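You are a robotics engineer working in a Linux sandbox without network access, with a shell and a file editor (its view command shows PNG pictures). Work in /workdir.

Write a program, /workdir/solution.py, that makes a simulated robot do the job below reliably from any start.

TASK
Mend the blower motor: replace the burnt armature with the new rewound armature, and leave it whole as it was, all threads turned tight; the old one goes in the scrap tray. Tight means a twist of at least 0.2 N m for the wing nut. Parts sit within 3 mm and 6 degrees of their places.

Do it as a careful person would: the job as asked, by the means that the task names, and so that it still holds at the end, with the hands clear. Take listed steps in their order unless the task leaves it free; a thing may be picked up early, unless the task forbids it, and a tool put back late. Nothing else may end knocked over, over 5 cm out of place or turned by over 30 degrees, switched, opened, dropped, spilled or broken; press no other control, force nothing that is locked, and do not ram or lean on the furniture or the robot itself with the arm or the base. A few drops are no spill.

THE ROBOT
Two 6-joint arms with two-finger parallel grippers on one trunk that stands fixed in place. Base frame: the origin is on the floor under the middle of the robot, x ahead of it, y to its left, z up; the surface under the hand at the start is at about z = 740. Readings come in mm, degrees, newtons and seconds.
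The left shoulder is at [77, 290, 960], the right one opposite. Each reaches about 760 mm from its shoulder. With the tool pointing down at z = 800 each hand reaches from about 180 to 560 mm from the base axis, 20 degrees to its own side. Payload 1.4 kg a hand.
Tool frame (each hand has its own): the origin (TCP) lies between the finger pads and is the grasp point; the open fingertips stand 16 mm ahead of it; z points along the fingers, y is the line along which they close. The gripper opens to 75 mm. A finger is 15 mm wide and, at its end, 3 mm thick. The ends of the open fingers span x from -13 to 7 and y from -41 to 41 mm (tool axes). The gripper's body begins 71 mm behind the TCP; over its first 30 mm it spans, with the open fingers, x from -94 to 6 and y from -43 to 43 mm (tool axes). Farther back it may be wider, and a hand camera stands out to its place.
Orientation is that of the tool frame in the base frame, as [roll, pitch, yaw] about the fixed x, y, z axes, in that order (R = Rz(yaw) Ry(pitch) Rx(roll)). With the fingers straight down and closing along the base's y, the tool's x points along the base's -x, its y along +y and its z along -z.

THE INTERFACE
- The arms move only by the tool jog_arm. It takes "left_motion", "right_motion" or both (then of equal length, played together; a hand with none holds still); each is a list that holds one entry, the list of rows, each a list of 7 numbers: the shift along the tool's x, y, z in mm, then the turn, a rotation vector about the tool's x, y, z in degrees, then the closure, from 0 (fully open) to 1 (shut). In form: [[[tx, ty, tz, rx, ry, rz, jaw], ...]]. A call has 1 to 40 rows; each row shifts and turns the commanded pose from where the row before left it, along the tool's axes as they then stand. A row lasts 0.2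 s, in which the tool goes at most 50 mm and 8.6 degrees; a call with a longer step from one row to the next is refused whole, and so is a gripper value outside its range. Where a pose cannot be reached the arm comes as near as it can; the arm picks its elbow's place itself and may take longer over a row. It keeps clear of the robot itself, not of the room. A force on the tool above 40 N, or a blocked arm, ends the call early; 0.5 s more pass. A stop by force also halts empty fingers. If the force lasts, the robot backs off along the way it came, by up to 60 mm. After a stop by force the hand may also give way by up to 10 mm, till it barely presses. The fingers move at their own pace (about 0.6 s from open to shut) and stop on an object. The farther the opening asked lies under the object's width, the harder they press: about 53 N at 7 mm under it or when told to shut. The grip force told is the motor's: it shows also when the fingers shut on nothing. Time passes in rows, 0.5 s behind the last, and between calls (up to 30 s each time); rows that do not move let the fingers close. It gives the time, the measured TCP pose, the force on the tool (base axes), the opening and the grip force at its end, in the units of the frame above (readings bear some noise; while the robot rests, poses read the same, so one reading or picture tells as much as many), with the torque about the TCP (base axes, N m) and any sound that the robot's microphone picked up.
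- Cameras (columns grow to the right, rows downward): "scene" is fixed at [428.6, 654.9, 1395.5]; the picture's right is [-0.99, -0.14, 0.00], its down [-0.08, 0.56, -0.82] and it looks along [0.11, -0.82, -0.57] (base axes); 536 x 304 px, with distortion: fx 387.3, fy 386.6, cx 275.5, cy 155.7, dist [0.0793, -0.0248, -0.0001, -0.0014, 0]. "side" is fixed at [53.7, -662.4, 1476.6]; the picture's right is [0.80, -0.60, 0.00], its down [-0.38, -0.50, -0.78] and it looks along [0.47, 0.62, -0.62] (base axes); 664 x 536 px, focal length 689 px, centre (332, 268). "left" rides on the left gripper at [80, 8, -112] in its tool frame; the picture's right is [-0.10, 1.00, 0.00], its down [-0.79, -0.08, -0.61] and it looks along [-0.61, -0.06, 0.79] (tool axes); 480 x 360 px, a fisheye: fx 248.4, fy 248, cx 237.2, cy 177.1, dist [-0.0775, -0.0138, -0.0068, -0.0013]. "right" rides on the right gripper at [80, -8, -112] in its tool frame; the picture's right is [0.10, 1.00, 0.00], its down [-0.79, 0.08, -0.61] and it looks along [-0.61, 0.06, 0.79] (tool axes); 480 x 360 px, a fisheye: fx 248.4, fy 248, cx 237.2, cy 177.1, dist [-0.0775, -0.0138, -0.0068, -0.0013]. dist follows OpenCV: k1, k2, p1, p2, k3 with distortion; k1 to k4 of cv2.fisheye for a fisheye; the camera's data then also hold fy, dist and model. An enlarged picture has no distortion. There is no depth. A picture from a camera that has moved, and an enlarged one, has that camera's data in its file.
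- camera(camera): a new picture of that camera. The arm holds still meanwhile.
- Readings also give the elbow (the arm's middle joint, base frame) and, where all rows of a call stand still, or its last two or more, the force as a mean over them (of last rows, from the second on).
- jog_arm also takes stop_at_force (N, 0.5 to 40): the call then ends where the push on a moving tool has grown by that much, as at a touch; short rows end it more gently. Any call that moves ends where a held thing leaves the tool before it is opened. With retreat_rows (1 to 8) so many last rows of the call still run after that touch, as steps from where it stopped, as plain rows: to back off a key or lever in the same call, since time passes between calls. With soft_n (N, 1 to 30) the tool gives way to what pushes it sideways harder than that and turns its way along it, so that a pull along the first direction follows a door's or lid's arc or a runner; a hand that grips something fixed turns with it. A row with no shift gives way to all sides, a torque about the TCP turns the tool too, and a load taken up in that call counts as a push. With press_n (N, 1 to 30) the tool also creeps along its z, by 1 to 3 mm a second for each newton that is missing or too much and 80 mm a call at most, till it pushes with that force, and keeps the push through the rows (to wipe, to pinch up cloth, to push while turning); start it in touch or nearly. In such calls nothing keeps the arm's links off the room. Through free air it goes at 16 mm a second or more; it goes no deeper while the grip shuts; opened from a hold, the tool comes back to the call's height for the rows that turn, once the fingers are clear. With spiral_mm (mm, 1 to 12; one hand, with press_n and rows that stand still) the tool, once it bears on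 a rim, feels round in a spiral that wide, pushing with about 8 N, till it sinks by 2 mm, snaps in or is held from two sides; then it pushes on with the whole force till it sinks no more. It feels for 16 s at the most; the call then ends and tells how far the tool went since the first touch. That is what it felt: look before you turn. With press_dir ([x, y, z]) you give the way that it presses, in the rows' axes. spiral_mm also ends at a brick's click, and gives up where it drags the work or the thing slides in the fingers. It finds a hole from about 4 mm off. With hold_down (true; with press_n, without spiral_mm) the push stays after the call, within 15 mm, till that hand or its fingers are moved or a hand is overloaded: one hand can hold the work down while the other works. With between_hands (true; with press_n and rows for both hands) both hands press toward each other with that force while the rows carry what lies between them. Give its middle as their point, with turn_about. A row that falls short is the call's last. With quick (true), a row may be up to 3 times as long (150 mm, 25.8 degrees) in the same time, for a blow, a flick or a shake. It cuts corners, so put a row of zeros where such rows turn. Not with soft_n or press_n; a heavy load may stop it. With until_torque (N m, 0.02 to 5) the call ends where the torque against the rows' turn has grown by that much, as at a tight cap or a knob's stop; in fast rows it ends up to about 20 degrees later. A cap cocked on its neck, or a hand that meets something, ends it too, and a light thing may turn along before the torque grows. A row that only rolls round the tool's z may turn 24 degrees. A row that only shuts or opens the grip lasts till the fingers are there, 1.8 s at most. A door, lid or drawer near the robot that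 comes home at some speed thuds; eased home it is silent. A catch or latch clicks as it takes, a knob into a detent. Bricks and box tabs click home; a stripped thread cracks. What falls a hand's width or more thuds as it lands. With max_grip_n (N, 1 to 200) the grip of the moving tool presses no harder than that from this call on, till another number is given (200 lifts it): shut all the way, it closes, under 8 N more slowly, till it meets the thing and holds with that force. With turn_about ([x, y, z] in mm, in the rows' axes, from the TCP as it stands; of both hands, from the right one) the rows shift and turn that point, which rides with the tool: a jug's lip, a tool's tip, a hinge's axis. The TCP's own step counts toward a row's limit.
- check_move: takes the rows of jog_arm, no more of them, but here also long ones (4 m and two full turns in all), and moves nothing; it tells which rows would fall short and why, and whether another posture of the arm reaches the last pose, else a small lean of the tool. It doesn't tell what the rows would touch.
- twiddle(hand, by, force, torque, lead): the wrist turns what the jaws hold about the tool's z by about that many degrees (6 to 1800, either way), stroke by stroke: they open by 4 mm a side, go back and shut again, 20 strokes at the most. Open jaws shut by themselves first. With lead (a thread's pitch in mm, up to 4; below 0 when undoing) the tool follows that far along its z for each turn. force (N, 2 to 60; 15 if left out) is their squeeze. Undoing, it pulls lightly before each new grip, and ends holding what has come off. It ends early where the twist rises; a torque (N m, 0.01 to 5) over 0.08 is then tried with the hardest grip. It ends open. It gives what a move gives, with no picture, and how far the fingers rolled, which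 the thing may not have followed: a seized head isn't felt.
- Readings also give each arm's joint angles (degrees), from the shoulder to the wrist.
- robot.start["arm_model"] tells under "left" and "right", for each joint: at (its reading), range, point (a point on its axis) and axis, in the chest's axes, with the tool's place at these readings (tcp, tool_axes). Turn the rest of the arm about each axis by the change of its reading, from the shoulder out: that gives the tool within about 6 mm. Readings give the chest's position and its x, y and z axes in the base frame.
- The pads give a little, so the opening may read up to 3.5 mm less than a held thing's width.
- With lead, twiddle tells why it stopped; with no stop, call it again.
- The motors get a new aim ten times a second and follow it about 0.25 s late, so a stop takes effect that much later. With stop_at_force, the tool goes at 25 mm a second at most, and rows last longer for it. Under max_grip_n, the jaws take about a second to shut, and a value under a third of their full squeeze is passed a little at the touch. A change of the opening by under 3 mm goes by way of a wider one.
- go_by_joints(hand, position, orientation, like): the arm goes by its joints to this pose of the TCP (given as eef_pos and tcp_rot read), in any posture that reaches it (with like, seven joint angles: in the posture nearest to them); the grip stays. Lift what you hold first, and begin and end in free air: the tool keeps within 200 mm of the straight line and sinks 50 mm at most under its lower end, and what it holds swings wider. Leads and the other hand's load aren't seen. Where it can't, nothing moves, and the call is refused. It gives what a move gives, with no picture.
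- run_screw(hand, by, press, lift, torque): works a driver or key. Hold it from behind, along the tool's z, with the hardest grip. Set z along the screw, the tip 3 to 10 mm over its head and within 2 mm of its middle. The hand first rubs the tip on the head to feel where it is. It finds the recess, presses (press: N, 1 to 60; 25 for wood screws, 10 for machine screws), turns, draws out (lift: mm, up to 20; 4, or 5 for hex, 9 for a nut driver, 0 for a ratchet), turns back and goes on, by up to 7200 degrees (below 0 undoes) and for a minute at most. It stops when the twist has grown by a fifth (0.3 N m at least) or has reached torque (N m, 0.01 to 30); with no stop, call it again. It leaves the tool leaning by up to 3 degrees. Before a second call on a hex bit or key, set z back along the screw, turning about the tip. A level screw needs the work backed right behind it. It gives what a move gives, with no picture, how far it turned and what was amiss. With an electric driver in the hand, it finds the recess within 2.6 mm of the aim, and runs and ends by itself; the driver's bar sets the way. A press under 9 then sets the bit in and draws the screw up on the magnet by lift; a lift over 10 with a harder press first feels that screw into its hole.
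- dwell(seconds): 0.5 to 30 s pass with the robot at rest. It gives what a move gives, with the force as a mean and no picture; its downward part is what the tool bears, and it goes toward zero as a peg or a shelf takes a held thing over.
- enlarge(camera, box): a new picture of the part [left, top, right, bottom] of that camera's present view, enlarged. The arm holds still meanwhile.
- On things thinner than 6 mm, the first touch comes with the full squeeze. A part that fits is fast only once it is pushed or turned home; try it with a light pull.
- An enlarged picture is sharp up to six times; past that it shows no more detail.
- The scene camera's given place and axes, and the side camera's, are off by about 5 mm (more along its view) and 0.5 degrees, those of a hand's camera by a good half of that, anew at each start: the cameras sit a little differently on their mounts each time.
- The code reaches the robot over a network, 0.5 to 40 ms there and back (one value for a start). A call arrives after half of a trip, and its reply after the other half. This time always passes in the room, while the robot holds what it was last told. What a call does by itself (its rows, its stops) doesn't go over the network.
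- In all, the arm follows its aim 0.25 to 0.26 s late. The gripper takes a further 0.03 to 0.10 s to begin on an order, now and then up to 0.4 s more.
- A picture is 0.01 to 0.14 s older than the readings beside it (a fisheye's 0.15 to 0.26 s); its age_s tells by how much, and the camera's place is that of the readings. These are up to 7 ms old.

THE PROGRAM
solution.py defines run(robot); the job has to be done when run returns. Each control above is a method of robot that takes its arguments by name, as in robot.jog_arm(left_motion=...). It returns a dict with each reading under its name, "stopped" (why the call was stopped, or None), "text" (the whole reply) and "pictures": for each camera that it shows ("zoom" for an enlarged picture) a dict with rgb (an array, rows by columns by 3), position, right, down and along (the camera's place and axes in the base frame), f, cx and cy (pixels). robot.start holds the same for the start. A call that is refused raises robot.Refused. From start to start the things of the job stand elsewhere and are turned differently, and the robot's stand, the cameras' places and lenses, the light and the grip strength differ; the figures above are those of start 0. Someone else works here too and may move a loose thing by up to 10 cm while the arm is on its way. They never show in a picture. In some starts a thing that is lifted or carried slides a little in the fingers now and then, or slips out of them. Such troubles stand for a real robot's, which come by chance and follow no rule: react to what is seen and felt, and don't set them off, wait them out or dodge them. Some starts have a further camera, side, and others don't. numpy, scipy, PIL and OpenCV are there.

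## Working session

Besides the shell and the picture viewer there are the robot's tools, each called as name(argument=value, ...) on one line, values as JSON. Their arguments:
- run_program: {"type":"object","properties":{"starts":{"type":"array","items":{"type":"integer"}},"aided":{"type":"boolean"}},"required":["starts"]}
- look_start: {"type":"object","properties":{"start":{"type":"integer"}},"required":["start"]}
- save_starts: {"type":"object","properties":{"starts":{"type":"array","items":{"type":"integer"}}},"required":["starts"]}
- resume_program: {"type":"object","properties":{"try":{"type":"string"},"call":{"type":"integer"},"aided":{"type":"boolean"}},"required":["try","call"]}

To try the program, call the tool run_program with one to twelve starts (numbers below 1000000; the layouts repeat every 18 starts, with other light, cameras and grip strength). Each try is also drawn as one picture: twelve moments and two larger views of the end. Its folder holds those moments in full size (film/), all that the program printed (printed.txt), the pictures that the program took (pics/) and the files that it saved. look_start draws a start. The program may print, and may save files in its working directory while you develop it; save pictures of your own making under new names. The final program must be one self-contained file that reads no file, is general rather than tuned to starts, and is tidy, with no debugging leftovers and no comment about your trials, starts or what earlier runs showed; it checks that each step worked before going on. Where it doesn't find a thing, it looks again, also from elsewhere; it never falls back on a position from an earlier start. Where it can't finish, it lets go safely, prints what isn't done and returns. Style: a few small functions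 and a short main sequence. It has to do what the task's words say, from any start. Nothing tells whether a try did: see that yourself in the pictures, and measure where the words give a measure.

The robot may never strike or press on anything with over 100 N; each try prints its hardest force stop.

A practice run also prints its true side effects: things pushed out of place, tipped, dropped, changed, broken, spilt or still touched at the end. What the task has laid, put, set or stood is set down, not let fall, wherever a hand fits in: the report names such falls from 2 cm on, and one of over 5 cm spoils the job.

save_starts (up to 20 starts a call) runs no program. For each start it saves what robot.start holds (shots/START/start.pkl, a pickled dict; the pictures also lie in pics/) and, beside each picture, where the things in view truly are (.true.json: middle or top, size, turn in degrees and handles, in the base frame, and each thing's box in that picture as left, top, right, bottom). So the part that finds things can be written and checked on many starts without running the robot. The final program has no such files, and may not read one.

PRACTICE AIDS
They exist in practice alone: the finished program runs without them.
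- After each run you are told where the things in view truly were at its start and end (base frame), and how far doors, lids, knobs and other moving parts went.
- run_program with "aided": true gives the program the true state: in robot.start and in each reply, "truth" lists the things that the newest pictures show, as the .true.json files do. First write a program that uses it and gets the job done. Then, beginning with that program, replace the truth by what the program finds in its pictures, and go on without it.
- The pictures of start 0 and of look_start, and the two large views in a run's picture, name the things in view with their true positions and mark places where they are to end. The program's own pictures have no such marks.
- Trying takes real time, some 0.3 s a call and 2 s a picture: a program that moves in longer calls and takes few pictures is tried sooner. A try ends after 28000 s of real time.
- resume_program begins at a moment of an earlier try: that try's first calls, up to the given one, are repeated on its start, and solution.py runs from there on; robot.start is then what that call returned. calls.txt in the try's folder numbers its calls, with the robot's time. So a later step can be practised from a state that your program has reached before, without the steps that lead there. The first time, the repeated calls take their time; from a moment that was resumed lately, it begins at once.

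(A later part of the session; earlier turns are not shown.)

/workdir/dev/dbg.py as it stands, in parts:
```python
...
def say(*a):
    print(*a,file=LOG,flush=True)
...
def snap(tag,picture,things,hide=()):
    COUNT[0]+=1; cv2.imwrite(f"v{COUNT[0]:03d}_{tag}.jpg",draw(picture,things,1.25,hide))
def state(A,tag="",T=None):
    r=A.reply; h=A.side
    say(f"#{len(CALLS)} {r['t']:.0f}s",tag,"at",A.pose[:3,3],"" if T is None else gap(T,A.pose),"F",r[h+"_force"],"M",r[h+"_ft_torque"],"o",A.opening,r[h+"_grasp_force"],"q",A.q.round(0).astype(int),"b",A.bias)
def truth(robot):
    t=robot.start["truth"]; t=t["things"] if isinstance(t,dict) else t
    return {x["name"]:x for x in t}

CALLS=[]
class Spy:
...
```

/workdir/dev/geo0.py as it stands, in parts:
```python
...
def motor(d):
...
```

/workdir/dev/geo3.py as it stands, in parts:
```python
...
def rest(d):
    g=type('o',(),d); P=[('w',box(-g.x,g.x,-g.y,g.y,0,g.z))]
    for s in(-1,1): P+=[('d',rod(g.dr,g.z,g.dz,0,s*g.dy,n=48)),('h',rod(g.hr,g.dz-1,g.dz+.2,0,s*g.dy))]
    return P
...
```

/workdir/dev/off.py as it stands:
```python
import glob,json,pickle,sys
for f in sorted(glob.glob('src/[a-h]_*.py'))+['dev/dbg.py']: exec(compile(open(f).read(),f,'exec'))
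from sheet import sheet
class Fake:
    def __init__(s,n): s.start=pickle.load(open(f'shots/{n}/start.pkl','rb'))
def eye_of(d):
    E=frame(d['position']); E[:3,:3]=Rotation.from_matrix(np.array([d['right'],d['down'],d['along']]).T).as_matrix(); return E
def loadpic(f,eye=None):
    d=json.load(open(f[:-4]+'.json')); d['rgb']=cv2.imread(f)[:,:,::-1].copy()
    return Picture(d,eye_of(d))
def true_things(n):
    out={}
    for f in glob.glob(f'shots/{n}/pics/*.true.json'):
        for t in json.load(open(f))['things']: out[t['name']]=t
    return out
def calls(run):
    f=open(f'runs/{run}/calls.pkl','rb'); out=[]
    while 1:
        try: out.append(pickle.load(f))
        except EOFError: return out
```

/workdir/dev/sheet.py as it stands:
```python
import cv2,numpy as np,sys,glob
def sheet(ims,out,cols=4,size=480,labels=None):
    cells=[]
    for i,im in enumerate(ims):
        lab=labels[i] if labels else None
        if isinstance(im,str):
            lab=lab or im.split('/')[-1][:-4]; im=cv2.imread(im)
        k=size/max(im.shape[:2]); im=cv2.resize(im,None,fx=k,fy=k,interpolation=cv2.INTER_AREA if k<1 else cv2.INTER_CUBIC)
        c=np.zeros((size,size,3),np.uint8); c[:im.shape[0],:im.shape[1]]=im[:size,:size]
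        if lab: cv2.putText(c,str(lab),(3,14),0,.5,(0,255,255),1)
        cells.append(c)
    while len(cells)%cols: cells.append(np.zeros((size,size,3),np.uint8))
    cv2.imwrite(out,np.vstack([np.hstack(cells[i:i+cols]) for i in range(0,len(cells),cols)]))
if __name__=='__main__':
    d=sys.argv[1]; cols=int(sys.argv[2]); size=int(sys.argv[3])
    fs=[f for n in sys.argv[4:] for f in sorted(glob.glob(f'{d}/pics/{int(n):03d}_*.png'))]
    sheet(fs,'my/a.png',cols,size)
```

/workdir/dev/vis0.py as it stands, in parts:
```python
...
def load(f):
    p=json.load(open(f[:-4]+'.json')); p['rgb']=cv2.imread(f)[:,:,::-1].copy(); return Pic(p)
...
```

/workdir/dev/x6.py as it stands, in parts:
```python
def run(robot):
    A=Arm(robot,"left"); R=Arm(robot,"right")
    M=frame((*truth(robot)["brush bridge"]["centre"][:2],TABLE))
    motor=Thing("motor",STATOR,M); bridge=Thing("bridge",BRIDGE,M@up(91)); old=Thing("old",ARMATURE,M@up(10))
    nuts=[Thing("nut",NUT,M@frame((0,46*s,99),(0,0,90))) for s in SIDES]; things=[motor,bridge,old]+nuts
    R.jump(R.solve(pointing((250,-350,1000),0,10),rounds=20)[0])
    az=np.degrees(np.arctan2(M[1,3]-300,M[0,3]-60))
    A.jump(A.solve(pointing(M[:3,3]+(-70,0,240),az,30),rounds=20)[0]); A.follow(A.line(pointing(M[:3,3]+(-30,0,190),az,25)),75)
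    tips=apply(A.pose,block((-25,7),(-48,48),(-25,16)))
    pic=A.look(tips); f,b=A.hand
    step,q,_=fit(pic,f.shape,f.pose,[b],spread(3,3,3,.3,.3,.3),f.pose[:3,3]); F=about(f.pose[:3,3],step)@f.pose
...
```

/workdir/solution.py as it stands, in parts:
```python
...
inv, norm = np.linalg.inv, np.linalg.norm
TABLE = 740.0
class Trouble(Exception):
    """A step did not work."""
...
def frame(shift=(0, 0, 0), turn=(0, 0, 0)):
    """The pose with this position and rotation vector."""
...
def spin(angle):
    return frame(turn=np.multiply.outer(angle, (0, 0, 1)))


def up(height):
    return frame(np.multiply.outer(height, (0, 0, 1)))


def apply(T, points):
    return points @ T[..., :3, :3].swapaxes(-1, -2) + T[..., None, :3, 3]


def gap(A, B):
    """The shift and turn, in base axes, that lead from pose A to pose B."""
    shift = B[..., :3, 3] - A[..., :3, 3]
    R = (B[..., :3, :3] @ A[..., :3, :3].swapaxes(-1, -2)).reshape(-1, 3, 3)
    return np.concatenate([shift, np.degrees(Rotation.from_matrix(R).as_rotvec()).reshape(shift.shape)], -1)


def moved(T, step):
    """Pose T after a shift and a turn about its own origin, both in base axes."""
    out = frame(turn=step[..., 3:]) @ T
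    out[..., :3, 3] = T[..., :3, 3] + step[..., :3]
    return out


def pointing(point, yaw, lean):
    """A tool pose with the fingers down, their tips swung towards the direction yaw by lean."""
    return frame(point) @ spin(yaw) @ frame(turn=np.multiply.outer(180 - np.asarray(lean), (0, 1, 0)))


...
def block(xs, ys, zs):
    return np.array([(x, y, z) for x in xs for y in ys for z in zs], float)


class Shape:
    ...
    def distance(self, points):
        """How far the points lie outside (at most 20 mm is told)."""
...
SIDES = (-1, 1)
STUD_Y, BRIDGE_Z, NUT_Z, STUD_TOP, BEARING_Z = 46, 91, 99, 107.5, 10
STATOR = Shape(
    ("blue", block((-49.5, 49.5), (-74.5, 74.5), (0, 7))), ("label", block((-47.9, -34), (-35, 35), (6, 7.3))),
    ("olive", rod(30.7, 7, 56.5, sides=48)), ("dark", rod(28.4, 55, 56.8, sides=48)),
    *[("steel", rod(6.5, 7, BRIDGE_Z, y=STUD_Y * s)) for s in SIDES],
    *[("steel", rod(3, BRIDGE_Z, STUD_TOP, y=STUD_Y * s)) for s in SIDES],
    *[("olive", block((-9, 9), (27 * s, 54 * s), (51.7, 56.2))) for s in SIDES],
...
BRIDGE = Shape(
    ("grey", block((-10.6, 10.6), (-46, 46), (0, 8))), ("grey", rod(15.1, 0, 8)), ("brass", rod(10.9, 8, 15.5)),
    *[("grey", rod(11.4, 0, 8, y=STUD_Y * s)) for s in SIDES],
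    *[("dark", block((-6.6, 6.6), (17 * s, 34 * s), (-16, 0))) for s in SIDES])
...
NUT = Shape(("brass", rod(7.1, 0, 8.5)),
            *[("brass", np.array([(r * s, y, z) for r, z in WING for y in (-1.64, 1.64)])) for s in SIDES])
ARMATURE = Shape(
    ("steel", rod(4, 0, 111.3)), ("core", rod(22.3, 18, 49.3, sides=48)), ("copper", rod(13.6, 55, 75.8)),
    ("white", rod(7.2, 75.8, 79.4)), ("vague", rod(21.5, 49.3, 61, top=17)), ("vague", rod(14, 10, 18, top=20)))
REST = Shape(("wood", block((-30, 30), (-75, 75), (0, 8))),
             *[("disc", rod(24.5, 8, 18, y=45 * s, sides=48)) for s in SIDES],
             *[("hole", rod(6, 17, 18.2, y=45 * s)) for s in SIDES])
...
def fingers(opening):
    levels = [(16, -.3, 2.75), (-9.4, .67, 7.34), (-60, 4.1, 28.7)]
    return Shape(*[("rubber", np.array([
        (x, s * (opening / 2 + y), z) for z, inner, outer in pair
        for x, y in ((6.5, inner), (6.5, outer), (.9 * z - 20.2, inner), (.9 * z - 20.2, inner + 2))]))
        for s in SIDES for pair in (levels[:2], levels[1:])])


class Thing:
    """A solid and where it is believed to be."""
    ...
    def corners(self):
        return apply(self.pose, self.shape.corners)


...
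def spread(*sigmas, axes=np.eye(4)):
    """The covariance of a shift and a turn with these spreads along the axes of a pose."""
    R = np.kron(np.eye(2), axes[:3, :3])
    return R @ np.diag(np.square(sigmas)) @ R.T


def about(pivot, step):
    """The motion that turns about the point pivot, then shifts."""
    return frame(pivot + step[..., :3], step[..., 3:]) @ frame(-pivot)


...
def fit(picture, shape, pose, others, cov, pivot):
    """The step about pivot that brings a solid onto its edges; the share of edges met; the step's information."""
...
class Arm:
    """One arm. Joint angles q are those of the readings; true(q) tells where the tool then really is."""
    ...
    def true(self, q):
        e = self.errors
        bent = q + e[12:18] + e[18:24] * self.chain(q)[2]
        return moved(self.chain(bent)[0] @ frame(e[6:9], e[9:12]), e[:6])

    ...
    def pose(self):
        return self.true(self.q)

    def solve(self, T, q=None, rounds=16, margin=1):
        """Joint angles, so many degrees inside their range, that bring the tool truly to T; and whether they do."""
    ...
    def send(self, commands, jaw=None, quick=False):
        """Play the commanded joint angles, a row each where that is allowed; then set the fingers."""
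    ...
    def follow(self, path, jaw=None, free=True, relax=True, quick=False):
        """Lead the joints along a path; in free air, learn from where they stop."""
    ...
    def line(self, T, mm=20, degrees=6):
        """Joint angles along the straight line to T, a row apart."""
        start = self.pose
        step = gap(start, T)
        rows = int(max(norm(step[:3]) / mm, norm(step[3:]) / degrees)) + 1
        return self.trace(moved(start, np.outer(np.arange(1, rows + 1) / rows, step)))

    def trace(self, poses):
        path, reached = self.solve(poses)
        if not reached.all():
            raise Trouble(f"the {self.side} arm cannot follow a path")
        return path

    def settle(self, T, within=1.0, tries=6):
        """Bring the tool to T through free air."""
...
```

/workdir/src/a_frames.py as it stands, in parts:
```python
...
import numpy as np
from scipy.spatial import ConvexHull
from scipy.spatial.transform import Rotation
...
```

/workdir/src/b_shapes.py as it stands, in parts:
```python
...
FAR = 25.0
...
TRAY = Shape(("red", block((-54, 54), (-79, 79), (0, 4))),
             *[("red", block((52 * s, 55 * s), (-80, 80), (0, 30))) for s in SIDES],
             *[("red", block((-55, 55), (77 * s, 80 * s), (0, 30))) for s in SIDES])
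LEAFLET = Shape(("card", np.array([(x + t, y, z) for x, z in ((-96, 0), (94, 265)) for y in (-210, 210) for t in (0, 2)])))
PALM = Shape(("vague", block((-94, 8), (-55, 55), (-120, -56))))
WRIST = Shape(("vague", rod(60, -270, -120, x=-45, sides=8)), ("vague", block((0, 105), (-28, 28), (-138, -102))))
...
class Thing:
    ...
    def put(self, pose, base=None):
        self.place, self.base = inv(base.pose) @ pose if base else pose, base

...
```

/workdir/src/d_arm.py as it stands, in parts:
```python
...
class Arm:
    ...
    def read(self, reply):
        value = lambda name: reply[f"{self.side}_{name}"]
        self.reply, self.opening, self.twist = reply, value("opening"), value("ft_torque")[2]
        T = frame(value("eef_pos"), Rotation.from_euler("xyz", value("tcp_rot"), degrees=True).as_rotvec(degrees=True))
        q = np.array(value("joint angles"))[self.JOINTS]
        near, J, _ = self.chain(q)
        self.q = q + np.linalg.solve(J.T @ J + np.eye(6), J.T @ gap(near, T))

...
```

```bash
cd /workdir && cat > src/e_bench.py <<'E'


# ---------------------------------------------------------------- what is where

STANDING = spread(12, 12, .3, .1, .1, 6)
WANDER = spread(.4, .4, .4, .1, .1, .1)
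GOOD_FIT = .55


class Bench:
    """The things on the table and the arms. One Kalman filter places both from what the hands' cameras see."""

    def __init__(self, robot):
        self.arms = [Arm(robot, "left"), Arm(robot, "right")]
        self.motor, self.rest, self.tray = Thing("motor", STATOR), Thing("rest", REST), Thing("scrap tray", TRAY)
        self.leaflet, self.new = Thing("leaflet", LEAFLET), Thing("new armature", ARMATURE)
        self.old = Thing("burnt armature", ARMATURE, up(BEARING_Z), self.motor)
        self.bridge = Thing("brush bridge", BRIDGE, up(BRIDGE_Z), self.motor)
        self.nuts = [Thing("wing nut", NUT, frame((0, STUD_Y * s, NUT_Z), (0, 0, 90)), self.motor) for s in SIDES]
        self.things = [self.motor, self.rest, self.tray, self.leaflet, self.new, self.old, self.bridge, *self.nuts]
        sizes = [len(Arm.DOUBT)] * 2 + [6] * len(self.things)
        self.slots = {owner: slice(end - size, end) for owner, size, end in zip(self.arms + self.things, sizes, np.cumsum(sizes))}
        self.cov = np.diag(np.r_[Arm.DOUBT, Arm.DOUBT, np.zeros(6 * len(self.things))] ** 2)

    def others(self, *but):
        return [thing for thing in self.things if thing.place is not None and thing not in but]

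    def stand(self, thing, pose, doubt=STANDING):
        """Note that a thing now stands by itself, about there."""
        thing.put(pose)
        slot = self.slots[thing]
        self.cov[slot], self.cov[:, slot] = 0, 0
        self.cov[slot, slot] = doubt

    def look(self, arm, *things, margin=10):
        first = slice(self.slots[arm].start, self.slots[arm].start + 6)
        self.cov[first, first] += WANDER * min(1 + norm(arm.q - arm.looked_from) / 15, 6)
        arm.looked_from = arm.q
        return arm.look(np.vstack([thing.corners for thing in things]), margin)

    def link(self, arm, thing):
        """How the thing's seen place about the TCP depends on all errors."""
        H = np.zeros((6, len(self.cov)))
        H[:, self.slots[arm]], H[:, self.slots[thing]] = -arm.sensitivity, np.eye(6)
        H[:3, self.slots[thing]][:, 3:] = np.radians(np.cross(np.eye(3), arm.pose[:3, 3] - thing.pose[:3, 3])).T
        return H

    def sight(self, arm, thing, picture):
        """Fit a thing that stands by itself, and correct all beliefs by it. Tells whether it was there."""
        H = self.link(arm, thing)
        doubt = H @ self.cov @ H.T
        step, score, info = fit(picture, thing.shape, thing.pose, self.others(thing) + arm.hand, 4 * doubt, arm.pose[:3, 3])
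        note("sight", thing.name, step, round(score, 2), np.sqrt(np.diag(doubt)))
        if score < GOOD_FIT:
            snap("miss", picture, self.others(), arm.hand)
            return False
        gain = self.cov @ H.T @ inv(doubt + .3 * inv(info + 1e-4 * np.eye(6)))
        self.cov -= gain @ H @ self.cov
        self.cov = (self.cov + self.cov.T) / 2
        for owner, slot in self.slots.items():
            if owner in self.arms:
                owner.errors += gain[slot] @ step
            elif owner.place is not None and not owner.base:
                owner.place = moved(owner.place, gain[slot] @ step)
        picture.eye = arm.pose @ arm.mount
        return True

    def refine(self, arm, thing, picture, doubt, pivot=None):
        """Fit a thing that rides on a base. Tells whether it was there."""
        pivot = thing.pose[:3, 3] if pivot is None else pivot
        step, score, _ = fit(picture, thing.shape, thing.pose, self.others(thing) + arm.hand, doubt, pivot)
        if score >= GOOD_FIT:
            thing.put(about(pivot, step) @ thing.pose, thing.base)
        note("refine", thing.name, step, round(score, 2), "place", gap(np.eye(4), thing.place))
        snap("refine", picture, self.others(), arm.hand)
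        return score >= GOOD_FIT

    def calibrate(self, arm):
        """Find how the hand's camera sits, from where it sees the fingers."""
        tips, palm = arm.hand
        picture = arm.look(apply(arm.pose, block((-25, 7), (-48, 48), (-25, 16))))
        step, score, _ = fit(picture, tips.shape, tips.pose, [palm], spread(3, 3, 3, .3, .3, .3), tips.pose[:3, 3])
        note("mount", arm.side, step, score)
        if score > .7:
            arm.mount, arm.knows_mount = inv(moved(tips.pose, step)) @ picture.eye, True

    def clearance(self, points, *but):
        """How far each set of points keeps from the table and from the things."""
        least = np.minimum(points[..., 2] - TABLE, FAR)
        for thing in self.others(*but):
            least = np.minimum(least, thing.shape.distance(apply(inv(thing.pose), points)))
        return least.min(-1)

    def room(self, tools, opening, load=None, hold=None, but=()):
        """The clearance of a hand, and of the load that it holds so, at these tool poses."""
        points = [shape.surface for shape in (fingers(round(opening)), PALM, WRIST)]
        if load:
            points.append(apply(load.place if hold is None else hold, load.shape.surface))
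        return self.clearance(apply(tools, np.vstack(points)), load, *but)

    def travel(self, arm, T):
        """Take the hand, and its load, to T on a way that keeps clear of things."""
        goal = arm.trace(T)
        room = lambda qs: self.room(arm.true(qs), arm.opening, arm.load)
        needed = min(22, *room(np.array([arm.q, goal]))) - 4
        best = (-np.inf, None)
        for rise in (0, 30, 70, 120, 180, 250):
            ends = np.array([arm.pose, T])
            ends[:, 2, 3] = np.maximum(ends[:, 2, 3], ends[:, 2, 3].min() + rise)
            stops = [arm.q, *arm.solve(ends)[0], goal]
            legs = [np.linspace(a, b, int(norm((b - a) * [1, 1, 1, 1, .7, .7]) / 2.5) + 2)[1:]
                    for a, b in zip(stops, stops[1:]) if abs(a - b).max() > .2 or b is goal]
            best = max(best, (min(room(leg).min() for leg in legs), legs), key=lambda way: way[0])
            if best[0] >= needed:
                break
        note("travel", arm.side, T[:3, 3], "rise", rise, "room", best[0], needed)
        if best[0] < min(needed, 6):
            raise Trouble("no clear way")
        for leg in best[1]:
            arm.follow(leg[::-2][::-1])
            if arm.reply["stopped"]:
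                raise Trouble(arm.reply["stopped"])
E
cat > src/f_handle.py <<'E'


# ---------------------------------------------------------------- picking up and putting down

def grips(point, pad, yaws, leans):
    """Tool poses, in a thing's frame, that bring the tool's point pad to the thing's point."""
    yaws, leans = (a.ravel() for a in np.meshgrid(yaws, leans))
    return pointing(point, yaws, leans) @ frame(np.negative(pad))


AROUND = np.arange(0, 360, 15)
TIP_PAD, TIP_Z, HUB_PAD, HUB_Z = (-1.5, 0, 9), 13.5, (2, 0, 13), 6.5
# For each shape: the grips, their width, how wide the fingers open for them.
GRIPS = {ARMATURE: (grips((0, 0, 95), (-3, 0, 4), AROUND, np.arange(10, 91, 10)), 8, 36),
         BRIDGE: (grips((0, 0, 11.5), (2, 0, 13.5), AROUND, np.arange(5, 41, 5)), 21.8, 40),
         NUT: (grips((0, 0, TIP_Z), TIP_PAD, (90, -90), np.arange(-30, 66, 5)), 31, 48)}
BACK = frame((0, 0, -45))


def rise(bench, thing, pose):
    """How far a thing has to rise from a pose to be clear of all else."""
    heights = np.arange(25, 121, 5)
    room = bench.clearance(apply(up(heights) @ pose, thing.shape.surface), thing)
    return heights[np.argmax(room >= min(12, room.max()))]


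def ease_at(bench, arm, thing, poses, grip):
    """How easily the arm brings the thing, gripped so, to or from each of the poses."""
    tools = poses @ grip
    height = rise(bench, thing, poses.reshape(-1, 4, 4)[0])
    return arm.solve(np.array([tools, tools @ BACK, up(height) @ tools]))[1].min(0).clip(max=30)


def hand_fits(bench, thing, tool):
    return bench.room(tool @ frame(np.outer(np.linspace(0, 1, 4), BACK[:3, 3])), GRIPS[thing.shape][2], but=[thing]).min() > 0


def plan(bench, thing, targets):
    """An arm and a grip that can take the thing to one of the targets, or None."""
    options = []
    for arm in bench.arms:
        every = GRIPS[thing.shape][0]
        taking = ease_at(bench, arm, thing, thing.pose, every)
        every, taking = every[taking > 5], taking[taking > 5]
        if len(every):
            giving = ease_at(bench, arm, thing, targets[:, None], every)
            merit = np.minimum(taking, giving) - 12 * (1 + every[:, 2, 2]) - 6 * (1 + (thing.pose @ every)[:, 0, 0])
            options += [(merit[i, j], arm, every[j], targets[i]) for i, j in np.argwhere(giving > 5)]
    for merit, arm, grip, target in sorted(options, key=lambda option: -option[0])[:300]:
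        if hand_fits(bench, thing, thing.pose @ grip) and hand_fits(bench, thing, target @ grip):
            note("plan", thing.name, arm.side, round(merit), "lean", np.degrees(np.arccos(-grip[2, 2])).round())
            return arm, grip


def see(bench, arm, thing):
    """Look at a thing that stands on the table or sits in another."""
    picture = bench.look(arm, thing, thing.base or thing, margin=15)
    if not bench.sight(arm, thing.base or thing, picture):
        raise Trouble(f"the {(thing.base or thing).name} is not where it was")
    if thing.base and not bench.refine(arm, thing, picture, spread(.7, .7, 1.5, 1.5, 1.5, 10)):
        raise Trouble(f"the {thing.name} is not in the {thing.base.name}")
    if not thing.base: snap("see", picture, bench.others(), arm.hand)


def check_hold(bench, arm, picture=None, slack=1):
    """Find how the load sits in the fingers."""
    thing = arm.load
    picture = picture or bench.look(arm, thing)
    if arm.opening < 2 or not bench.refine(arm, thing, picture, slack ** 2 * spread(2, .5, 2, 1, 3, 2, axes=arm.pose), arm.pose[:3, 3]):
        raise Trouble(f"the {thing.name} is not in the hand")


def lift(bench, arm):
    thing = arm.load
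    top = up(rise(bench, thing, thing.pose)) @ arm.pose
    arm.follow(arm.line(top, 6), free=False)
    state(arm, "lifted", top)
    check_hold(bench, arm)


def pick(bench, arm, thing, grip):
    _, width, opening = GRIPS[thing.shape]
    arm.grip(opening)
    bench.travel(arm, thing.pose @ grip @ BACK)
    see(bench, arm, thing)
    arm.follow(arm.line(thing.pose @ grip @ up(-8), 10))
    see(bench, arm, thing)
    arm.settle(thing.pose @ grip, 1.2)
    state(arm, "at grip", thing.pose @ grip)
    arm.grip(0)
    state(arm, "shut", thing.pose @ grip)
    if abs(arm.opening - width) > 3.5:
        raise Trouble(f"missed the {thing.name}")
    thing.put(thing.pose, arm)
    arm.load = thing
    lift(bench, arm)


def let_go(bench, arm, base=None):
    thing, arm.load = arm.load, None
    if base:
        thing.put(thing.pose, base)
    arm.grip(GRIPS[thing.shape][2])
    state(arm, "opened")


def lower(bench, arm, base, places, stages=()):
    """Bring the load down to the handiest of the places (in the base's frame), aiming anew at each stage's height."""
    thing = arm.load
    targets = base.pose @ places
    eases = ease_at(bench, arm, thing, targets, inv(thing.place)) - .02 * norm(gap(thing.pose, targets)[:, 3:], axis=1)
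    place = next((places[i] for i in np.argsort(-eases) if eases[i] > 0 and hand_fits(bench, thing, targets[i] @ inv(thing.place))), None)
    if place is None:
        raise Trouble(f"no way to put the {thing.name} down")
    tool = lambda height: up(height) @ base.pose @ place @ inv(thing.place)
    top = rise(bench, thing, base.pose @ place)
    bench.travel(arm, tool(top))
    for height, within in ((top, None), *stages):
        if within:
            arm.follow(arm.line(tool(height), 5))
        for _ in range(4):
            picture = bench.look(arm, thing, base)
            if not bench.sight(arm, base, picture):
                raise Trouble(f"the {base.name} is not where it was")
            check_hold(bench, arm, picture)
            miss = gap(up(height) @ base.pose @ place, thing.pose)
            note("  stage", height, miss)
            if not within or norm(miss * [1, 1, .3, .5, .5, .5]) < within:
                break
            arm.settle(tool(height), .8 * within)
    arm.follow(arm.line(tool(-3), 3), free=False, relax=False)
    state(arm, "down", tool(0))
    return place
E
cat > src/g_nuts.py <<'E'


# ---------------------------------------------------------------- the wing nuts

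PITCH, FREE_Z = 1.0, 104.9


def heading(T):
    return np.degrees(np.arctan2(T[..., 1, 0], T[..., 0, 0]))


class Wrench:
    """Turns a nut on its stud stroke by stroke, gripping its wing tips or, a quarter turn on, its hub."""

    def __init__(self, bench, nut):
        self.bench, self.nut = bench, nut
        self.stud = frame((0, np.sign(nut.place[1, 3]) * STUD_Y, 0))
        self.yaws = np.arange(-180, 181, 5.) - heading(bench.motor.pose)
        options = []
        for arm in bench.arms:
            for self.lean in range(5, 41, 5):
                tools = self.tool(self.yaws, np.array([[NUT_Z], [STUD_TOP + 12]]), True)
                good = (arm.solve(tools)[1].min(0) > 5) & (bench.room(tools[0], 45, but=[nut]) > 0)
                for run in np.split(np.arange(len(good)), np.flatnonzero(~good)):
                    span = self.yaws[run[good[run]]]
                    if len(span):
                        options.append((min(np.ptp(span), 185 if np.ptp(span) >= 185 else 125) - self.lean, arm, self.lean, span))
        _, self.arm, self.lean, span = max(options, key=lambda option: option[0], default=(0, None, 0, [0]))
        if np.ptp(span) < 95:
            raise Trouble("no arm can turn the wing nut")
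        self.sweep = 180 if np.ptp(span) >= 185 else 90
        self.middle = np.mean(span)
        note("wrench", self.arm.side, self.lean, span[[0, -1]])

    def tool(self, yaw, height, tips):
        point = np.multiply.outer(height + (TIP_Z if tips else HUB_Z), (0, 0, 1))
        return self.bench.motor.pose @ self.stud @ pointing(point, yaw, self.lean) @ frame(np.negative(TIP_PAD if tips else HUB_PAD))

    @property
    def height(self):
        return self.nut.place[2, 3]

    def swing(self, start, end, tips, climb=0, step=15, **options):
        yaws = np.linspace(start, end, int(abs(end - start) / (step + .1)) + 2)[1:]
        self.arm.follow(self.arm.trace(self.tool(yaws, self.height + climb * (yaws - start) / 360, tips)), quick=step > 8, **options)

    def next_grip(self, way):
        """The yaw of the grip that allows the longest stroke this way round, and whether it is on the tips."""
        end = self.middle + way * self.sweep / 2
        across = heading(self.nut.place) + 90
        yaw = end - way * (self.sweep + 4 - (way * (across - end) + 4) % self.sweep)
        return yaw, abs((yaw - across + 90) % 180 - 90) < 45

    def come(self, way):
        """Bring the open hand over the nut and down round it."""
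        self.yaw, tips = self.next_grip(way)
        self.arm.grip(45)
        self.bench.travel(self.arm, self.tool(self.yaw, self.height, True) @ BACK)
        see(self.bench, self.arm, self.nut)
        self.arm.follow(self.arm.line(self.tool(self.yaw, self.height + 8, True), 10))
        see(self.bench, self.arm, self.nut)

    def grasp(self, way):
        arm = self.arm
        yaw, self.tips = self.next_grip(way)
        self.swing(self.yaw, yaw, self.tips)
        self.yaw, tool = yaw, self.tool(yaw, self.height, self.tips)
        arm.settle(tool, 2 if self.tips else 1.3)
        arm.grip(0)
        state(arm, f"grasp {yaw:.0f} {self.tips} z {self.height:.2f}", tool)
        if abs(arm.opening - (30.6 if self.tips else 12.3)) > 2:
            raise Trouble("missed the wing nut")

    def turn(self, by, **options):
        """Turn the gripped nut; tells how far it went."""
        before = self.arm.pose
        self.swing(self.yaw, self.yaw + by, self.tips, PITCH, free=False, **options)
        went = by + (heading(self.arm.pose @ inv(before)) - by + 180) % 360 - 180
        self.yaw += went
        self.nut.place = self.stud @ frame((0, 0, max(self.height + PITCH * went / 360, NUT_Z))) @ spin(heading(self.nut.place) + went)
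        return went

    def stroke(self, way, **options):
        return self.turn(self.middle + way * self.sweep / 2 - self.yaw, **options)

    def comes_off(self):
        """Pull lightly, and tell whether the nut came along."""
        arm, before = self.arm, self.arm.pose
        arm.follow(arm.line(up(13) @ before, 4), free=False, relax=False)
        state(arm, "pull", before)
        if (arm.pose - before)[2, 3] > 5:
            self.nut.place, self.nut.base, arm.load = inv(before) @ self.nut.pose, arm, self.nut
            return True
        arm.send([arm.q + arm.bias])
        return False


def unscrew(bench, nut):
    """Ends with the nut lifted in the hand of the arm that is returned."""
    wrench = Wrench(bench, nut)
    wrench.come(1)
    for count in range(60):
        wrench.grasp(1)
        wrench.stroke(1)
        if wrench.height > FREE_Z - .45 and wrench.comes_off():
            lift(bench, wrench.arm)
            return wrench.arm
        wrench.arm.grip(45)
        if count % 4 == 0:
            see(bench, wrench.arm, nut)
    raise Trouble("a wing nut does not come off")
E
cat >> dev/dbg.py <<'E'
note=say
def aided_start(robot,bench):
    t=truth(robot); M=frame((*t["brush bridge"]["centre"][:2],TABLE))
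    bench.stand(bench.motor,M); bench.stand(bench.rest,M@frame((-2,-220,0))); bench.stand(bench.tray,M@frame((18,-420,0)))
    c=t["rewound armature"]["centre"]; bench.stand(bench.new,frame((c[0],c[1],c[2]-56)))
    if "leaflet" in t: bench.stand(bench.leaflet,frame((*t["leaflet"]["centre"][:2],TABLE),(0,0,t["leaflet"]["yaw"]+90)))
def dump(bench,name="bench.pkl"):
    owners=bench.arms+bench.things
    d={"cov":bench.cov,"calls":len(CALLS),"arms":[{k:getattr(a,k) for k in ("errors","command","bias","jaw","mount","knows_mount","looked_from")}|{"load":a.load and owners.index(a.load)} for a in bench.arms],
       "things":[(t.place,t.base and owners.index(t.base)) for t in bench.things]}
    pickle.dump(d,open(name,"wb")); say("DUMP",name,len(CALLS))
def restore(bench,blob):
    d=pickle.loads(blob); owners=bench.arms+bench.things; bench.cov=d["cov"]
    for a,v in zip(bench.arms,d["arms"]):
        for k,x in v.items(): setattr(a,k,x)
        if a.load is not None: a.load=owners[a.load]
    for t,(p,b) in zip(bench.things,d["things"]): t.place=p; t.base=None if b is None else owners[b]
E
cat > dev/x9.py <<'E'

def spot_for(bench,thing,height):
    m=bench.motor.pose[:3,3]
    xy=np.array([(x,y) for x in range(-170,171,20) for y in range(-170,251,20)])+m[:2]
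    far=np.min([norm(xy[:,None]-t.corners[:,:2],axis=2).min(1) for t in bench.others(thing)],0)
    cost=norm(xy-m[:2]-(-110,50),axis=1)+1000*(far<30+np.ptp(thing.shape.corners[:,:2])/2)+1000*(xy[:,0]<290)
    return frame((*xy[cost.argmin()],TABLE+height))@spin(AROUND)
def set_down(bench,arm,height):
    thing=arm.load; places=inv(bench.motor.pose)@spot_for(bench,thing,height)
    place=lower_plain(bench,arm,bench.motor.pose@places)
    let_go(bench,arm); bench.stand(thing,place,spread(2,2,.3,.1,.1,4))
    arm.follow(arm.line(arm.pose@BACK,10)); see(bench,arm,thing)
def lower_plain(bench,arm,targets):
    thing=arm.load
    eases = ease_at(bench, arm, thing, targets, inv(thing.place)) - .02 * norm(gap(thing.pose, targets)[:, 3:], axis=1)
    P = next(targets[i] for i in np.argsort(-eases) if eases[i] > 0 and hand_fits(bench, thing, targets[i] @ inv(thing.place)))
    tool = lambda height: up(height) @ P @ inv(thing.place)
    bench.travel(arm,tool(rise(bench,thing,P)))
    pic=bench.look(arm,thing,bench.motor); bench.sight(arm,bench.motor,pic); check_hold(bench,arm,pic)
    arm.follow(arm.line(tool(6),6)); arm.settle(tool(6),1.5); state(arm,"above",tool(0))
    arm.follow(arm.line(tool(-5),3),free=False,relax=False); state(arm,"down",tool(0))
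    return P
def park(bench,arm):
    bench.travel(arm,pointing((270,300*arm.outward,1020),0,10))
def run(robot):
    robot=Spy(robot); bench=Bench(robot); aided_start(robot,bench); L,R=bench.arms
    park(bench,R)
    m=bench.motor.pose[:3,3]
    bench.travel(L,pointing(m+(-60,20,260),0,20)); L.grip(75); bench.calibrate(L)
    for t in (bench.motor,bench.rest,bench.new,bench.tray):
        pic=bench.look(L,t,margin=20); bench.sight(L,t,pic); snap(t.name.replace(" ",""),pic,bench.others(),L.hand); say(t.name,gap(np.eye(4),t.pose))
    for k,nut in enumerate(bench.nuts):
        arm=unscrew(bench,nut); set_down(bench,arm,0); dump(bench,f"nut{k}.pkl")
    arm,grip=plan(bench,bench.bridge,spot_for(bench,bench.bridge,16))
    pick(bench,arm,bench.bridge,grip); set_down(bench,arm,16); dump(bench,"bridge.pkl")
    holes=np.array([frame((0,45*s,8))@spin(AROUND) for s in SIDES]).reshape(-1,4,4)
    arm,grip=plan(bench,bench.old,bench.rest.pose@holes)
    pick(bench,arm,bench.old,grip); dump(bench,"old.pkl")
    lower(bench,arm,bench.rest,holes,[(14,1)]); let_go(bench,arm,bench.rest); arm.follow(arm.line(arm.pose@BACK,10)); see(bench,arm,bench.old); dump(bench,"rest.pkl")
    bench.travel(L,pointing(bench.motor.pose[:3,3]+(40,0,150),0,25)); L.look(bench.motor.corners,0)
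E
cat > build.sh <<'E'
#!/bin/sh
cat src/[a-g]_*.py dev/dbg.py "$@" > solution.py && python3 -m py_compile solution.py
E
./build.sh dev/x9.py
```

```text
(no output)
```

```bash
cd /workdir && cat > dev/dry.py <<'E'
"""Kinematic dry run: python dev/dry.py main.py layouts..."""
import sys
exec(open('dev/off.py').read())
exec(compile(open(sys.argv[1]).read(),sys.argv[1],'exec'))
VERB=os.environ.get('V','plan,wrench').split(',')
def say(*a):
    if 'all' in VERB or str(a[0]).strip() in VERB: print('   ',*a)
note=say
def snap(*a,**k): pass
def dump(*a,**k): pass
def state(A,tag="",T=None): say("state",tag,A.pose[:3,3],A.q.round())
Spy=lambda r:r
def fit(picture,shape,pose,others,cov,pivot): return np.zeros(6),.9,np.diag([100.]*6)
class P: eye=None
def look(s,points,margin=0):
    p=P(); p.eye=s.pose@s.mount; N['pics']+=1; return p
Arm.look=look
def follow(s,path,jaw=None,free=True,relax=True,**o):
    b=BENCH[0]; N['calls']+=1; N['rows']+=len(path)+4.5
    held=[t for t in b.things if t.place is not None and norm(t.middle-s.pose[:3,3])<45 and s.opening<35 and not s.load]
    q=path[-1]
    if s.load and s.load.base is s and not relax and o=={}: q=s.trace(up(3)@s.true(q))
    s.q=q
    if jaw is not None: s.grip(jaw)
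def send(s,c,jaw=None,**o):
    N['calls']+=1; N['rows']+=4
    if jaw is None: return
    s.jaw=s.opening=jaw
    if jaw==0:
        ds=np.linspace(35,0,141)
        for t in BENCH[0].others():
            pts=apply(inv(t.pose)@s.pose,np.array([[(x,d,z) for x in (-4,0,4) for z in (0,4,8,12,15)] for d in ds]))
            hit=t.shape.distance(pts).min(1)<=0
            if hit.any(): s.opening=max(s.opening,2*ds[hit.argmax()]-.8)
Arm.follow=follow; Arm.send=send
BENCH=[None]; init=Bench.__init__
def binit(s,r): init(s,r); BENCH[0]=s
Bench.__init__=binit
import traceback
for n in map(int,sys.argv[2:]):
    r=Fake(n); r.start['truth']=list(true_things(n).values()); N=dict(pics=0,calls=0,rows=0); t0=time.time(); print(n)
    try: run(r)
    except Exception as e: print('  FAILED',repr(e),[(f.name,f.lineno) for f in traceback.extract_tb(e.__traceback__)][1:])
    print('   ',N,round(time.time()-t0),'s')
E
PYTHONPATH=$PYTHONPATH:dev V=plan,wrench,travel python3 dev/dry.py dev/x9.py 0 3
```

```text
0
    travel right [ 270. -300. 1020.] rise 0 room 25.0 18
    travel left [ 437.   90. 1000.] rise 0 room 25.0 18
    wrench left 20 [-105.   40.]
    travel left [477.12  24.   902.73] rise 0 room 25.0 18
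    travel left [382.67 118.84 786.44] rise 70 room 19.37954733519821 18
    wrench left 5 [-135.   90.]
    travel left [490.8  116.   906.16] rise 70 room 25.0 18
    travel left [345.39  78.39 787.34] rise 70 room 18.877711315942488 18
    plan brush bridge left 29 lean 20.0
    travel left [478.87  70.   898.16] rise 0 room 19.300476966038293 18
    travel left [344.5  219.91 806.07] rise 120 room 12.863214461825859 8.499999999999659
    plan burnt armature left 26 lean 40.0
    travel left [463.21  70.   880.61] rise 0 room 20.716517472753214 17.979618539301914
    travel left [ 490.3  -103.74  869.14] rise 250 room 6.5583036337156955 9.200000000000003
    travel left [537.  70. 890.] rise 30 room 21.755570272496755 17.97961853930215
    {'pics': 36, 'calls': 199, 'rows': 1685.0} 9 s
3
    travel right [ 270. -300. 1020.] rise 0 room 25.0 18
    travel left [ 387.  190. 1000.] rise 0 room 25.0 18
    wrench left 5 [-140.   90.]
    travel left [440.8  124.   906.16] rise 0 room 25.0 18
    travel left [335.86 218.03 787.34] rise 120 room 23.55404815725654 18
    wrench left 5 [-125.  100.]
    travel left [440.8  216.   906.16] rise 30 room 19.508289575247503 18
    travel left [295.86 178.03 787.34] rise 70 room 20.850881987962406 18
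    plan brush bridge left 30 lean 10.0
    travel left [438.81 170.   900.46] rise 30 room 20.293667669454365 18
    travel left [336.63 319.98 806.14] rise 120 room 12.943514786265634 8.500000000000114
    plan burnt armature left 29 lean 20.0
    travel left [427.42 170.   890.02] rise 30 room 12.405916989930667 11.684232456837002
    travel left [440.85  -4.98 870.74] rise 120 room 14.800000000000228 9.200000000000003
    travel left [487. 170. 890.] rise 0 room 12.074695488348837 11.671694538821797
    {'pics': 33, 'calls': 157, 'rows': 1505.0} 7 s
```

```bash
cd /workdir && python3 - <<'E'
p='src/e_bench.py'; s=open(p).read()
a=s.index('    def travel(')
s=s[:a]+'''    def travel(self, arm, T):
        """Take the hand, and its load, to T: up, across and down, as high as it takes to keep clear of things."""
        goal, ends = arm.trace(T), np.array([arm.pose, T])
        best = (-np.inf, None)
        for level in ends[:, 2, 3].min() + np.array([0, 30, 60, 90, 130, 180]):
            going, coming = (arm.solve(up(np.arange(0, max(level - end[2, 3], 0) + 1, 10)) @ end)[0] for end in ends)
            across = np.linspace(going[-1], coming[-1], int(norm(going[-1] - coming[-1]) / 2) + 2)
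            legs = [going[1:], across[1:], coming[::-1][1:]]
            tools = arm.true(np.vstack([arm.q, *legs]))
            room = self.room(tools, arm.opening, arm.load)
            needed = (room[[0, -1]] - 2 + .1 * norm(tools[:, None, :3, 3] - ends[:, :3, 3], axis=2)).min(1).clip(max=20)
            best = max(best, ((room - needed).min(), legs), key=lambda way: way[0])
            if best[0] >= 0:
                break
        note("travel", arm.side, T[:3, 3], "level", round(level), "spare", best[0].round(1), room[[0, -1]])
        if best[0] < -8:
            raise Trouble("no clear way")
        for leg in filter(len, best[1]):
            arm.follow(leg[::-3][::-1])
            if arm.reply["stopped"]:
                raise Trouble(arm.reply["stopped"])
'''
s=s.replace("goal, ends = arm.trace(T), np.array([arm.pose, T])\n","arm.trace(T)\n        ends = np.array([arm.pose, T])\n")
open(p,'w').write(s)
p='dev/dry.py'; s=open(p).read()
s=s.replace("class P: eye=None","class P: eye=None\nclass Reply(dict): pass")
open(p,'w').write(s)
E
PYTHONPATH=$PYTHONPATH:dev V=travel python3 dev/dry.py dev/x9.py 0;  PYTHONPATH=$PYTHONPATH:dev python3 dev/dry.py dev/x9.py 1 2 4 5 6 7 8 9 10 11 12 13 14 15 16 17 | tr '\n' ' ' | sed 's/ s /\n/g; s/  */ /g'
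```

```text
0
    travel right [ 270. -300. 1020.] level 1012 spare 5.0 [25. 25.]
    travel left [ 437.   90. 1000.] level 1000 spare 5.0 [25. 25.]
    travel left [477.12  24.   902.73] level 903 spare 5.0 [25. 25.]
    travel left [382.67 118.84 786.44] level 876 spare 0.3 [25. 25.]
    travel left [490.8  116.   906.16] level 862 spare 2.0 [25. 25.]
    travel left [345.39  78.39 787.34] level 877 spare 3.5 [25. 25.]
    travel left [478.87  70.   898.16] level 805 spare 0.3 [25.   23.22]
    travel left [344.5  219.91 806.07] level 936 spare 1.5 [12.5 25. ]
    travel left [463.21  70.   880.61] level 821 spare 0.7 [25.   21.98]
    travel left [ 490.3  -103.74  869.14] level 999 spare 2.0 [13.2 14.8]
    travel left [537.  70. 890.] level 909 spare 2.0 [21.98 25.  ]
    {'pics': 36, 'calls': 193, 'rows': 1612.0} 11 s
1 wrench left 10 [-85. 55.] FAILED Trouble('the left arm cannot follow a path') [('run', 33), ('unscrew', 106), ('lift', 76), ('line', 81), ('trace', 73)] {'pics': 13, 'calls': 98, 'rows': 715.5} 3
2 wrench left 15 [-90. 30.] FAILED Trouble('the left arm cannot follow a path') [('run', 33), ('unscrew', 106), ('lift', 76), ('line', 81), ('trace', 73)] {'pics': 13, 'calls': 98, 'rows': 716.5} 2
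4 wrench left 20 [-105. 40.] wrench left 5 [-135. 90.] plan brush bridge left 29 lean 20.0 plan burnt armature left 26 lean 40.0 {'pics': 36, 'calls': 193, 'rows': 1612.0} 7
5 wrench left 5 [-135. 90.] wrench left 5 [-125. 105.] plan brush bridge left 29 lean 15.0 plan burnt armature left 29 lean 20.0 {'pics': 33, 'calls': 152, 'rows': 1450.5} 7
6 wrench left 5 [-135. 90.] wrench left 5 [-125. 105.] plan brush bridge left 29 lean 15.0 plan burnt armature left 29 lean 20.0 {'pics': 33, 'calls': 152, 'rows': 1465.5} 6
7 wrench left 10 [-125. 70.] FAILED Trouble('the left arm cannot follow a path') [('run', 33), ('unscrew', 106), ('lift', 76), ('line', 81), ('trace', 73)] {'pics': 10, 'calls': 54, 'rows': 543.5} 1
8 wrench left 5 [-125. 105.] wrench left 5 [-110. 115.] plan brush bridge left 29 lean 15.0 plan burnt armature left 29 lean 20.0 {'pics': 33, 'calls': 153, 'rows': 1450.0} 7
9 wrench left 10 [-125. 70.] FAILED Trouble('the left arm cannot follow a path') [('run', 33), ('unscrew', 106), ('lift', 76), ('line', 81), ('trace', 73)] {'pics': 10, 'calls': 54, 'rows': 532.5} 2
10 wrench left 5 [-130. 95.] wrench left 5 [-120. 110.] plan brush bridge left 29 lean 15.0 plan burnt armature left 29 lean 20.0 {'pics': 33, 'calls': 153, 'rows': 1456.0} 11
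11 wrench left 5 [-125. 105.] wrench left 5 [-110. 115.] plan brush bridge left 30 lean 10.0 plan burnt armature left 30 lean 10.0 {'pics': 33, 'calls': 153, 'rows': 1444.0} 10
12 wrench left 5 [-130. 95.] wrench left 5 [-120. 110.] plan brush bridge left 29 lean 15.0 plan burnt armature left 29 lean 20.0 {'pics': 33, 'calls': 153, 'rows': 1449.0} 7
13 wrench left 5 [-130. 95.] wrench left 5 [-120. 110.] plan brush bridge left 29 lean 15.0 plan burnt armature left 29 lean 20.0 {'pics': 33, 'calls': 153, 'rows': 1459.0} 7
14 wrench left 10 [-125. 70.] FAILED Trouble('the left arm cannot follow a path') [('run', 33), ('unscrew', 106), ('lift', 76), ('line', 81), ('trace', 73)] {'pics': 10, 'calls': 54, 'rows': 544.5} 2
15 wrench left 5 [-140. 90.] wrench left 5 [-125. 100.] plan brush bridge left 30 lean 10.0 plan burnt armature left 29 lean 20.0 {'pics': 33, 'calls': 154, 'rows': 1454.5} 8
16 wrench left 5 [-125. 105.] wrench left 5 [-110. 115.] plan brush bridge left 30 lean 10.0 plan burnt armature left 30 lean 10.0 {'pics': 33, 'calls': 153, 'rows': 1444.0} 8
17 wrench left 5 [-135. 90.] wrench left 5 [-125. 105.] plan brush bridge left 29 lean 15.0 plan burnt armature left 29 lean 20.0 {'pics': 33, 'calls': 152, 'rows': 1460.5} 8
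```

```bash
cd /workdir && python3 - <<'E'
p='src/g_nuts.py'; s=open(p).read()
a=s.index('        self.yaws = np.arange'); b=s.index('    def tool(')
s=s[:a]+'''        yaws, options = np.arange(-240, 241, 5.), []
        for arm in bench.arms:
            for self.lean in range(5, 41, 5):
                tools = self.tool(yaws, np.array([[NUT_Z], [STUD_TOP + 25]]), True)
                ease = arm.solve(tools)[1].min(0)
                ease[ease > 0] *= bench.room(tools[0, ease > 0], 45, but=[nut]) > 0
                for sweep in (90, 180):
                    least = minimum_filter1d(ease, sweep // 5 + 3, mode="constant")
                    if least.max() > 4:
                        options.append((min(least.max(), 20) + sweep / 5 - self.lean / 2, arm, self.lean, sweep, yaws[least.argmax()]))
        if not options:
            raise Trouble("no arm can turn the wing nut")
        _, self.arm, self.lean, self.sweep, self.middle = max(options, key=lambda option: option[0])
        note("wrench", self.arm.side, self.lean, self.sweep, self.middle, round(_ - self.sweep / 5 + self.lean / 2))

'''+s[b:]
open(p,'w').write(s)
p='src/a_frames.py'; s=open(p).read()
s=s.replace("from scipy.spatial import ConvexHull","from scipy.ndimage import minimum_filter1d\nfrom scipy.spatial import ConvexHull")
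open(p,'w').write(s)
p='src/f_handle.py'; s=open(p).read()
s=s.replace("heights = np.arange(25, 121, 5)","heights = np.arange(10, 121, 5)")
s=s.replace("    top = rise(bench, thing, base.pose @ place)\n","    top = max(rise(bench, thing, base.pose @ place), 20)\n")
open(p,'w').write(s)
p='dev/x9.py'; s=open(p).read()
s=s.replace("tool(rise(bench,thing,P))","tool(25)")
open(p,'w').write(s)
E
PYTHONPATH=$PYTHONPATH:dev python3 dev/dry.py dev/x9.py 0 1 2 3 5 7 8 9 | tr '\n' ' ' | sed 's/ s /\n/g; s/  */ /g'; ./build.sh dev/x9.py
```

```text
0 wrench left 25 90 -30.0 20 wrench left 5 180 -40.0 7 plan brush bridge left 29 lean 20.0 plan burnt armature left 26 lean 40.0 {'pics': 36, 'calls': 195, 'rows': 1620.0} 8
1 wrench left 20 90 -15.0 20 wrench left 15 90 -5.0 19 plan brush bridge left 29 lean 20.0 plan burnt armature left 28 lean 30.0 {'pics': 39, 'calls': 238, 'rows': 1783.5} 7
2 wrench left 25 90 -30.0 20 wrench left 5 180 -40.0 7 plan brush bridge left 29 lean 20.0 plan burnt armature left 26 lean 40.0 {'pics': 36, 'calls': 195, 'rows': 1621.0} 7
3 wrench left 5 180 -25.0 20 wrench left 5 180 -10.0 20 plan brush bridge left 30 lean 10.0 plan burnt armature left 29 lean 20.0 {'pics': 33, 'calls': 153, 'rows': 1445.0} 7
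5 wrench left 5 180 -35.0 9 wrench left 5 180 -10.0 17 plan brush bridge left 29 lean 15.0 plan burnt armature left 29 lean 20.0 {'pics': 33, 'calls': 152, 'rows': 1441.5} 10
7 wrench left 15 90 -25.0 18 wrench left 5 180 -25.0 14 plan brush bridge left 29 lean 20.0 plan burnt armature left 28 lean 30.0 {'pics': 36, 'calls': 197, 'rows': 1639.0} 7
8 wrench left 5 180 -10.0 17 wrench left 5 180 0.0 18 plan brush bridge left 29 lean 15.0 plan burnt armature left 29 lean 20.0 {'pics': 33, 'calls': 153, 'rows': 1443.0} 6
9 wrench left 15 90 -25.0 18 wrench left 5 180 -25.0 14 plan brush bridge left 29 lean 20.0 plan burnt armature left 28 lean 30.0 {'pics': 36, 'calls': 197, 'rows': 1635.0} 7
```

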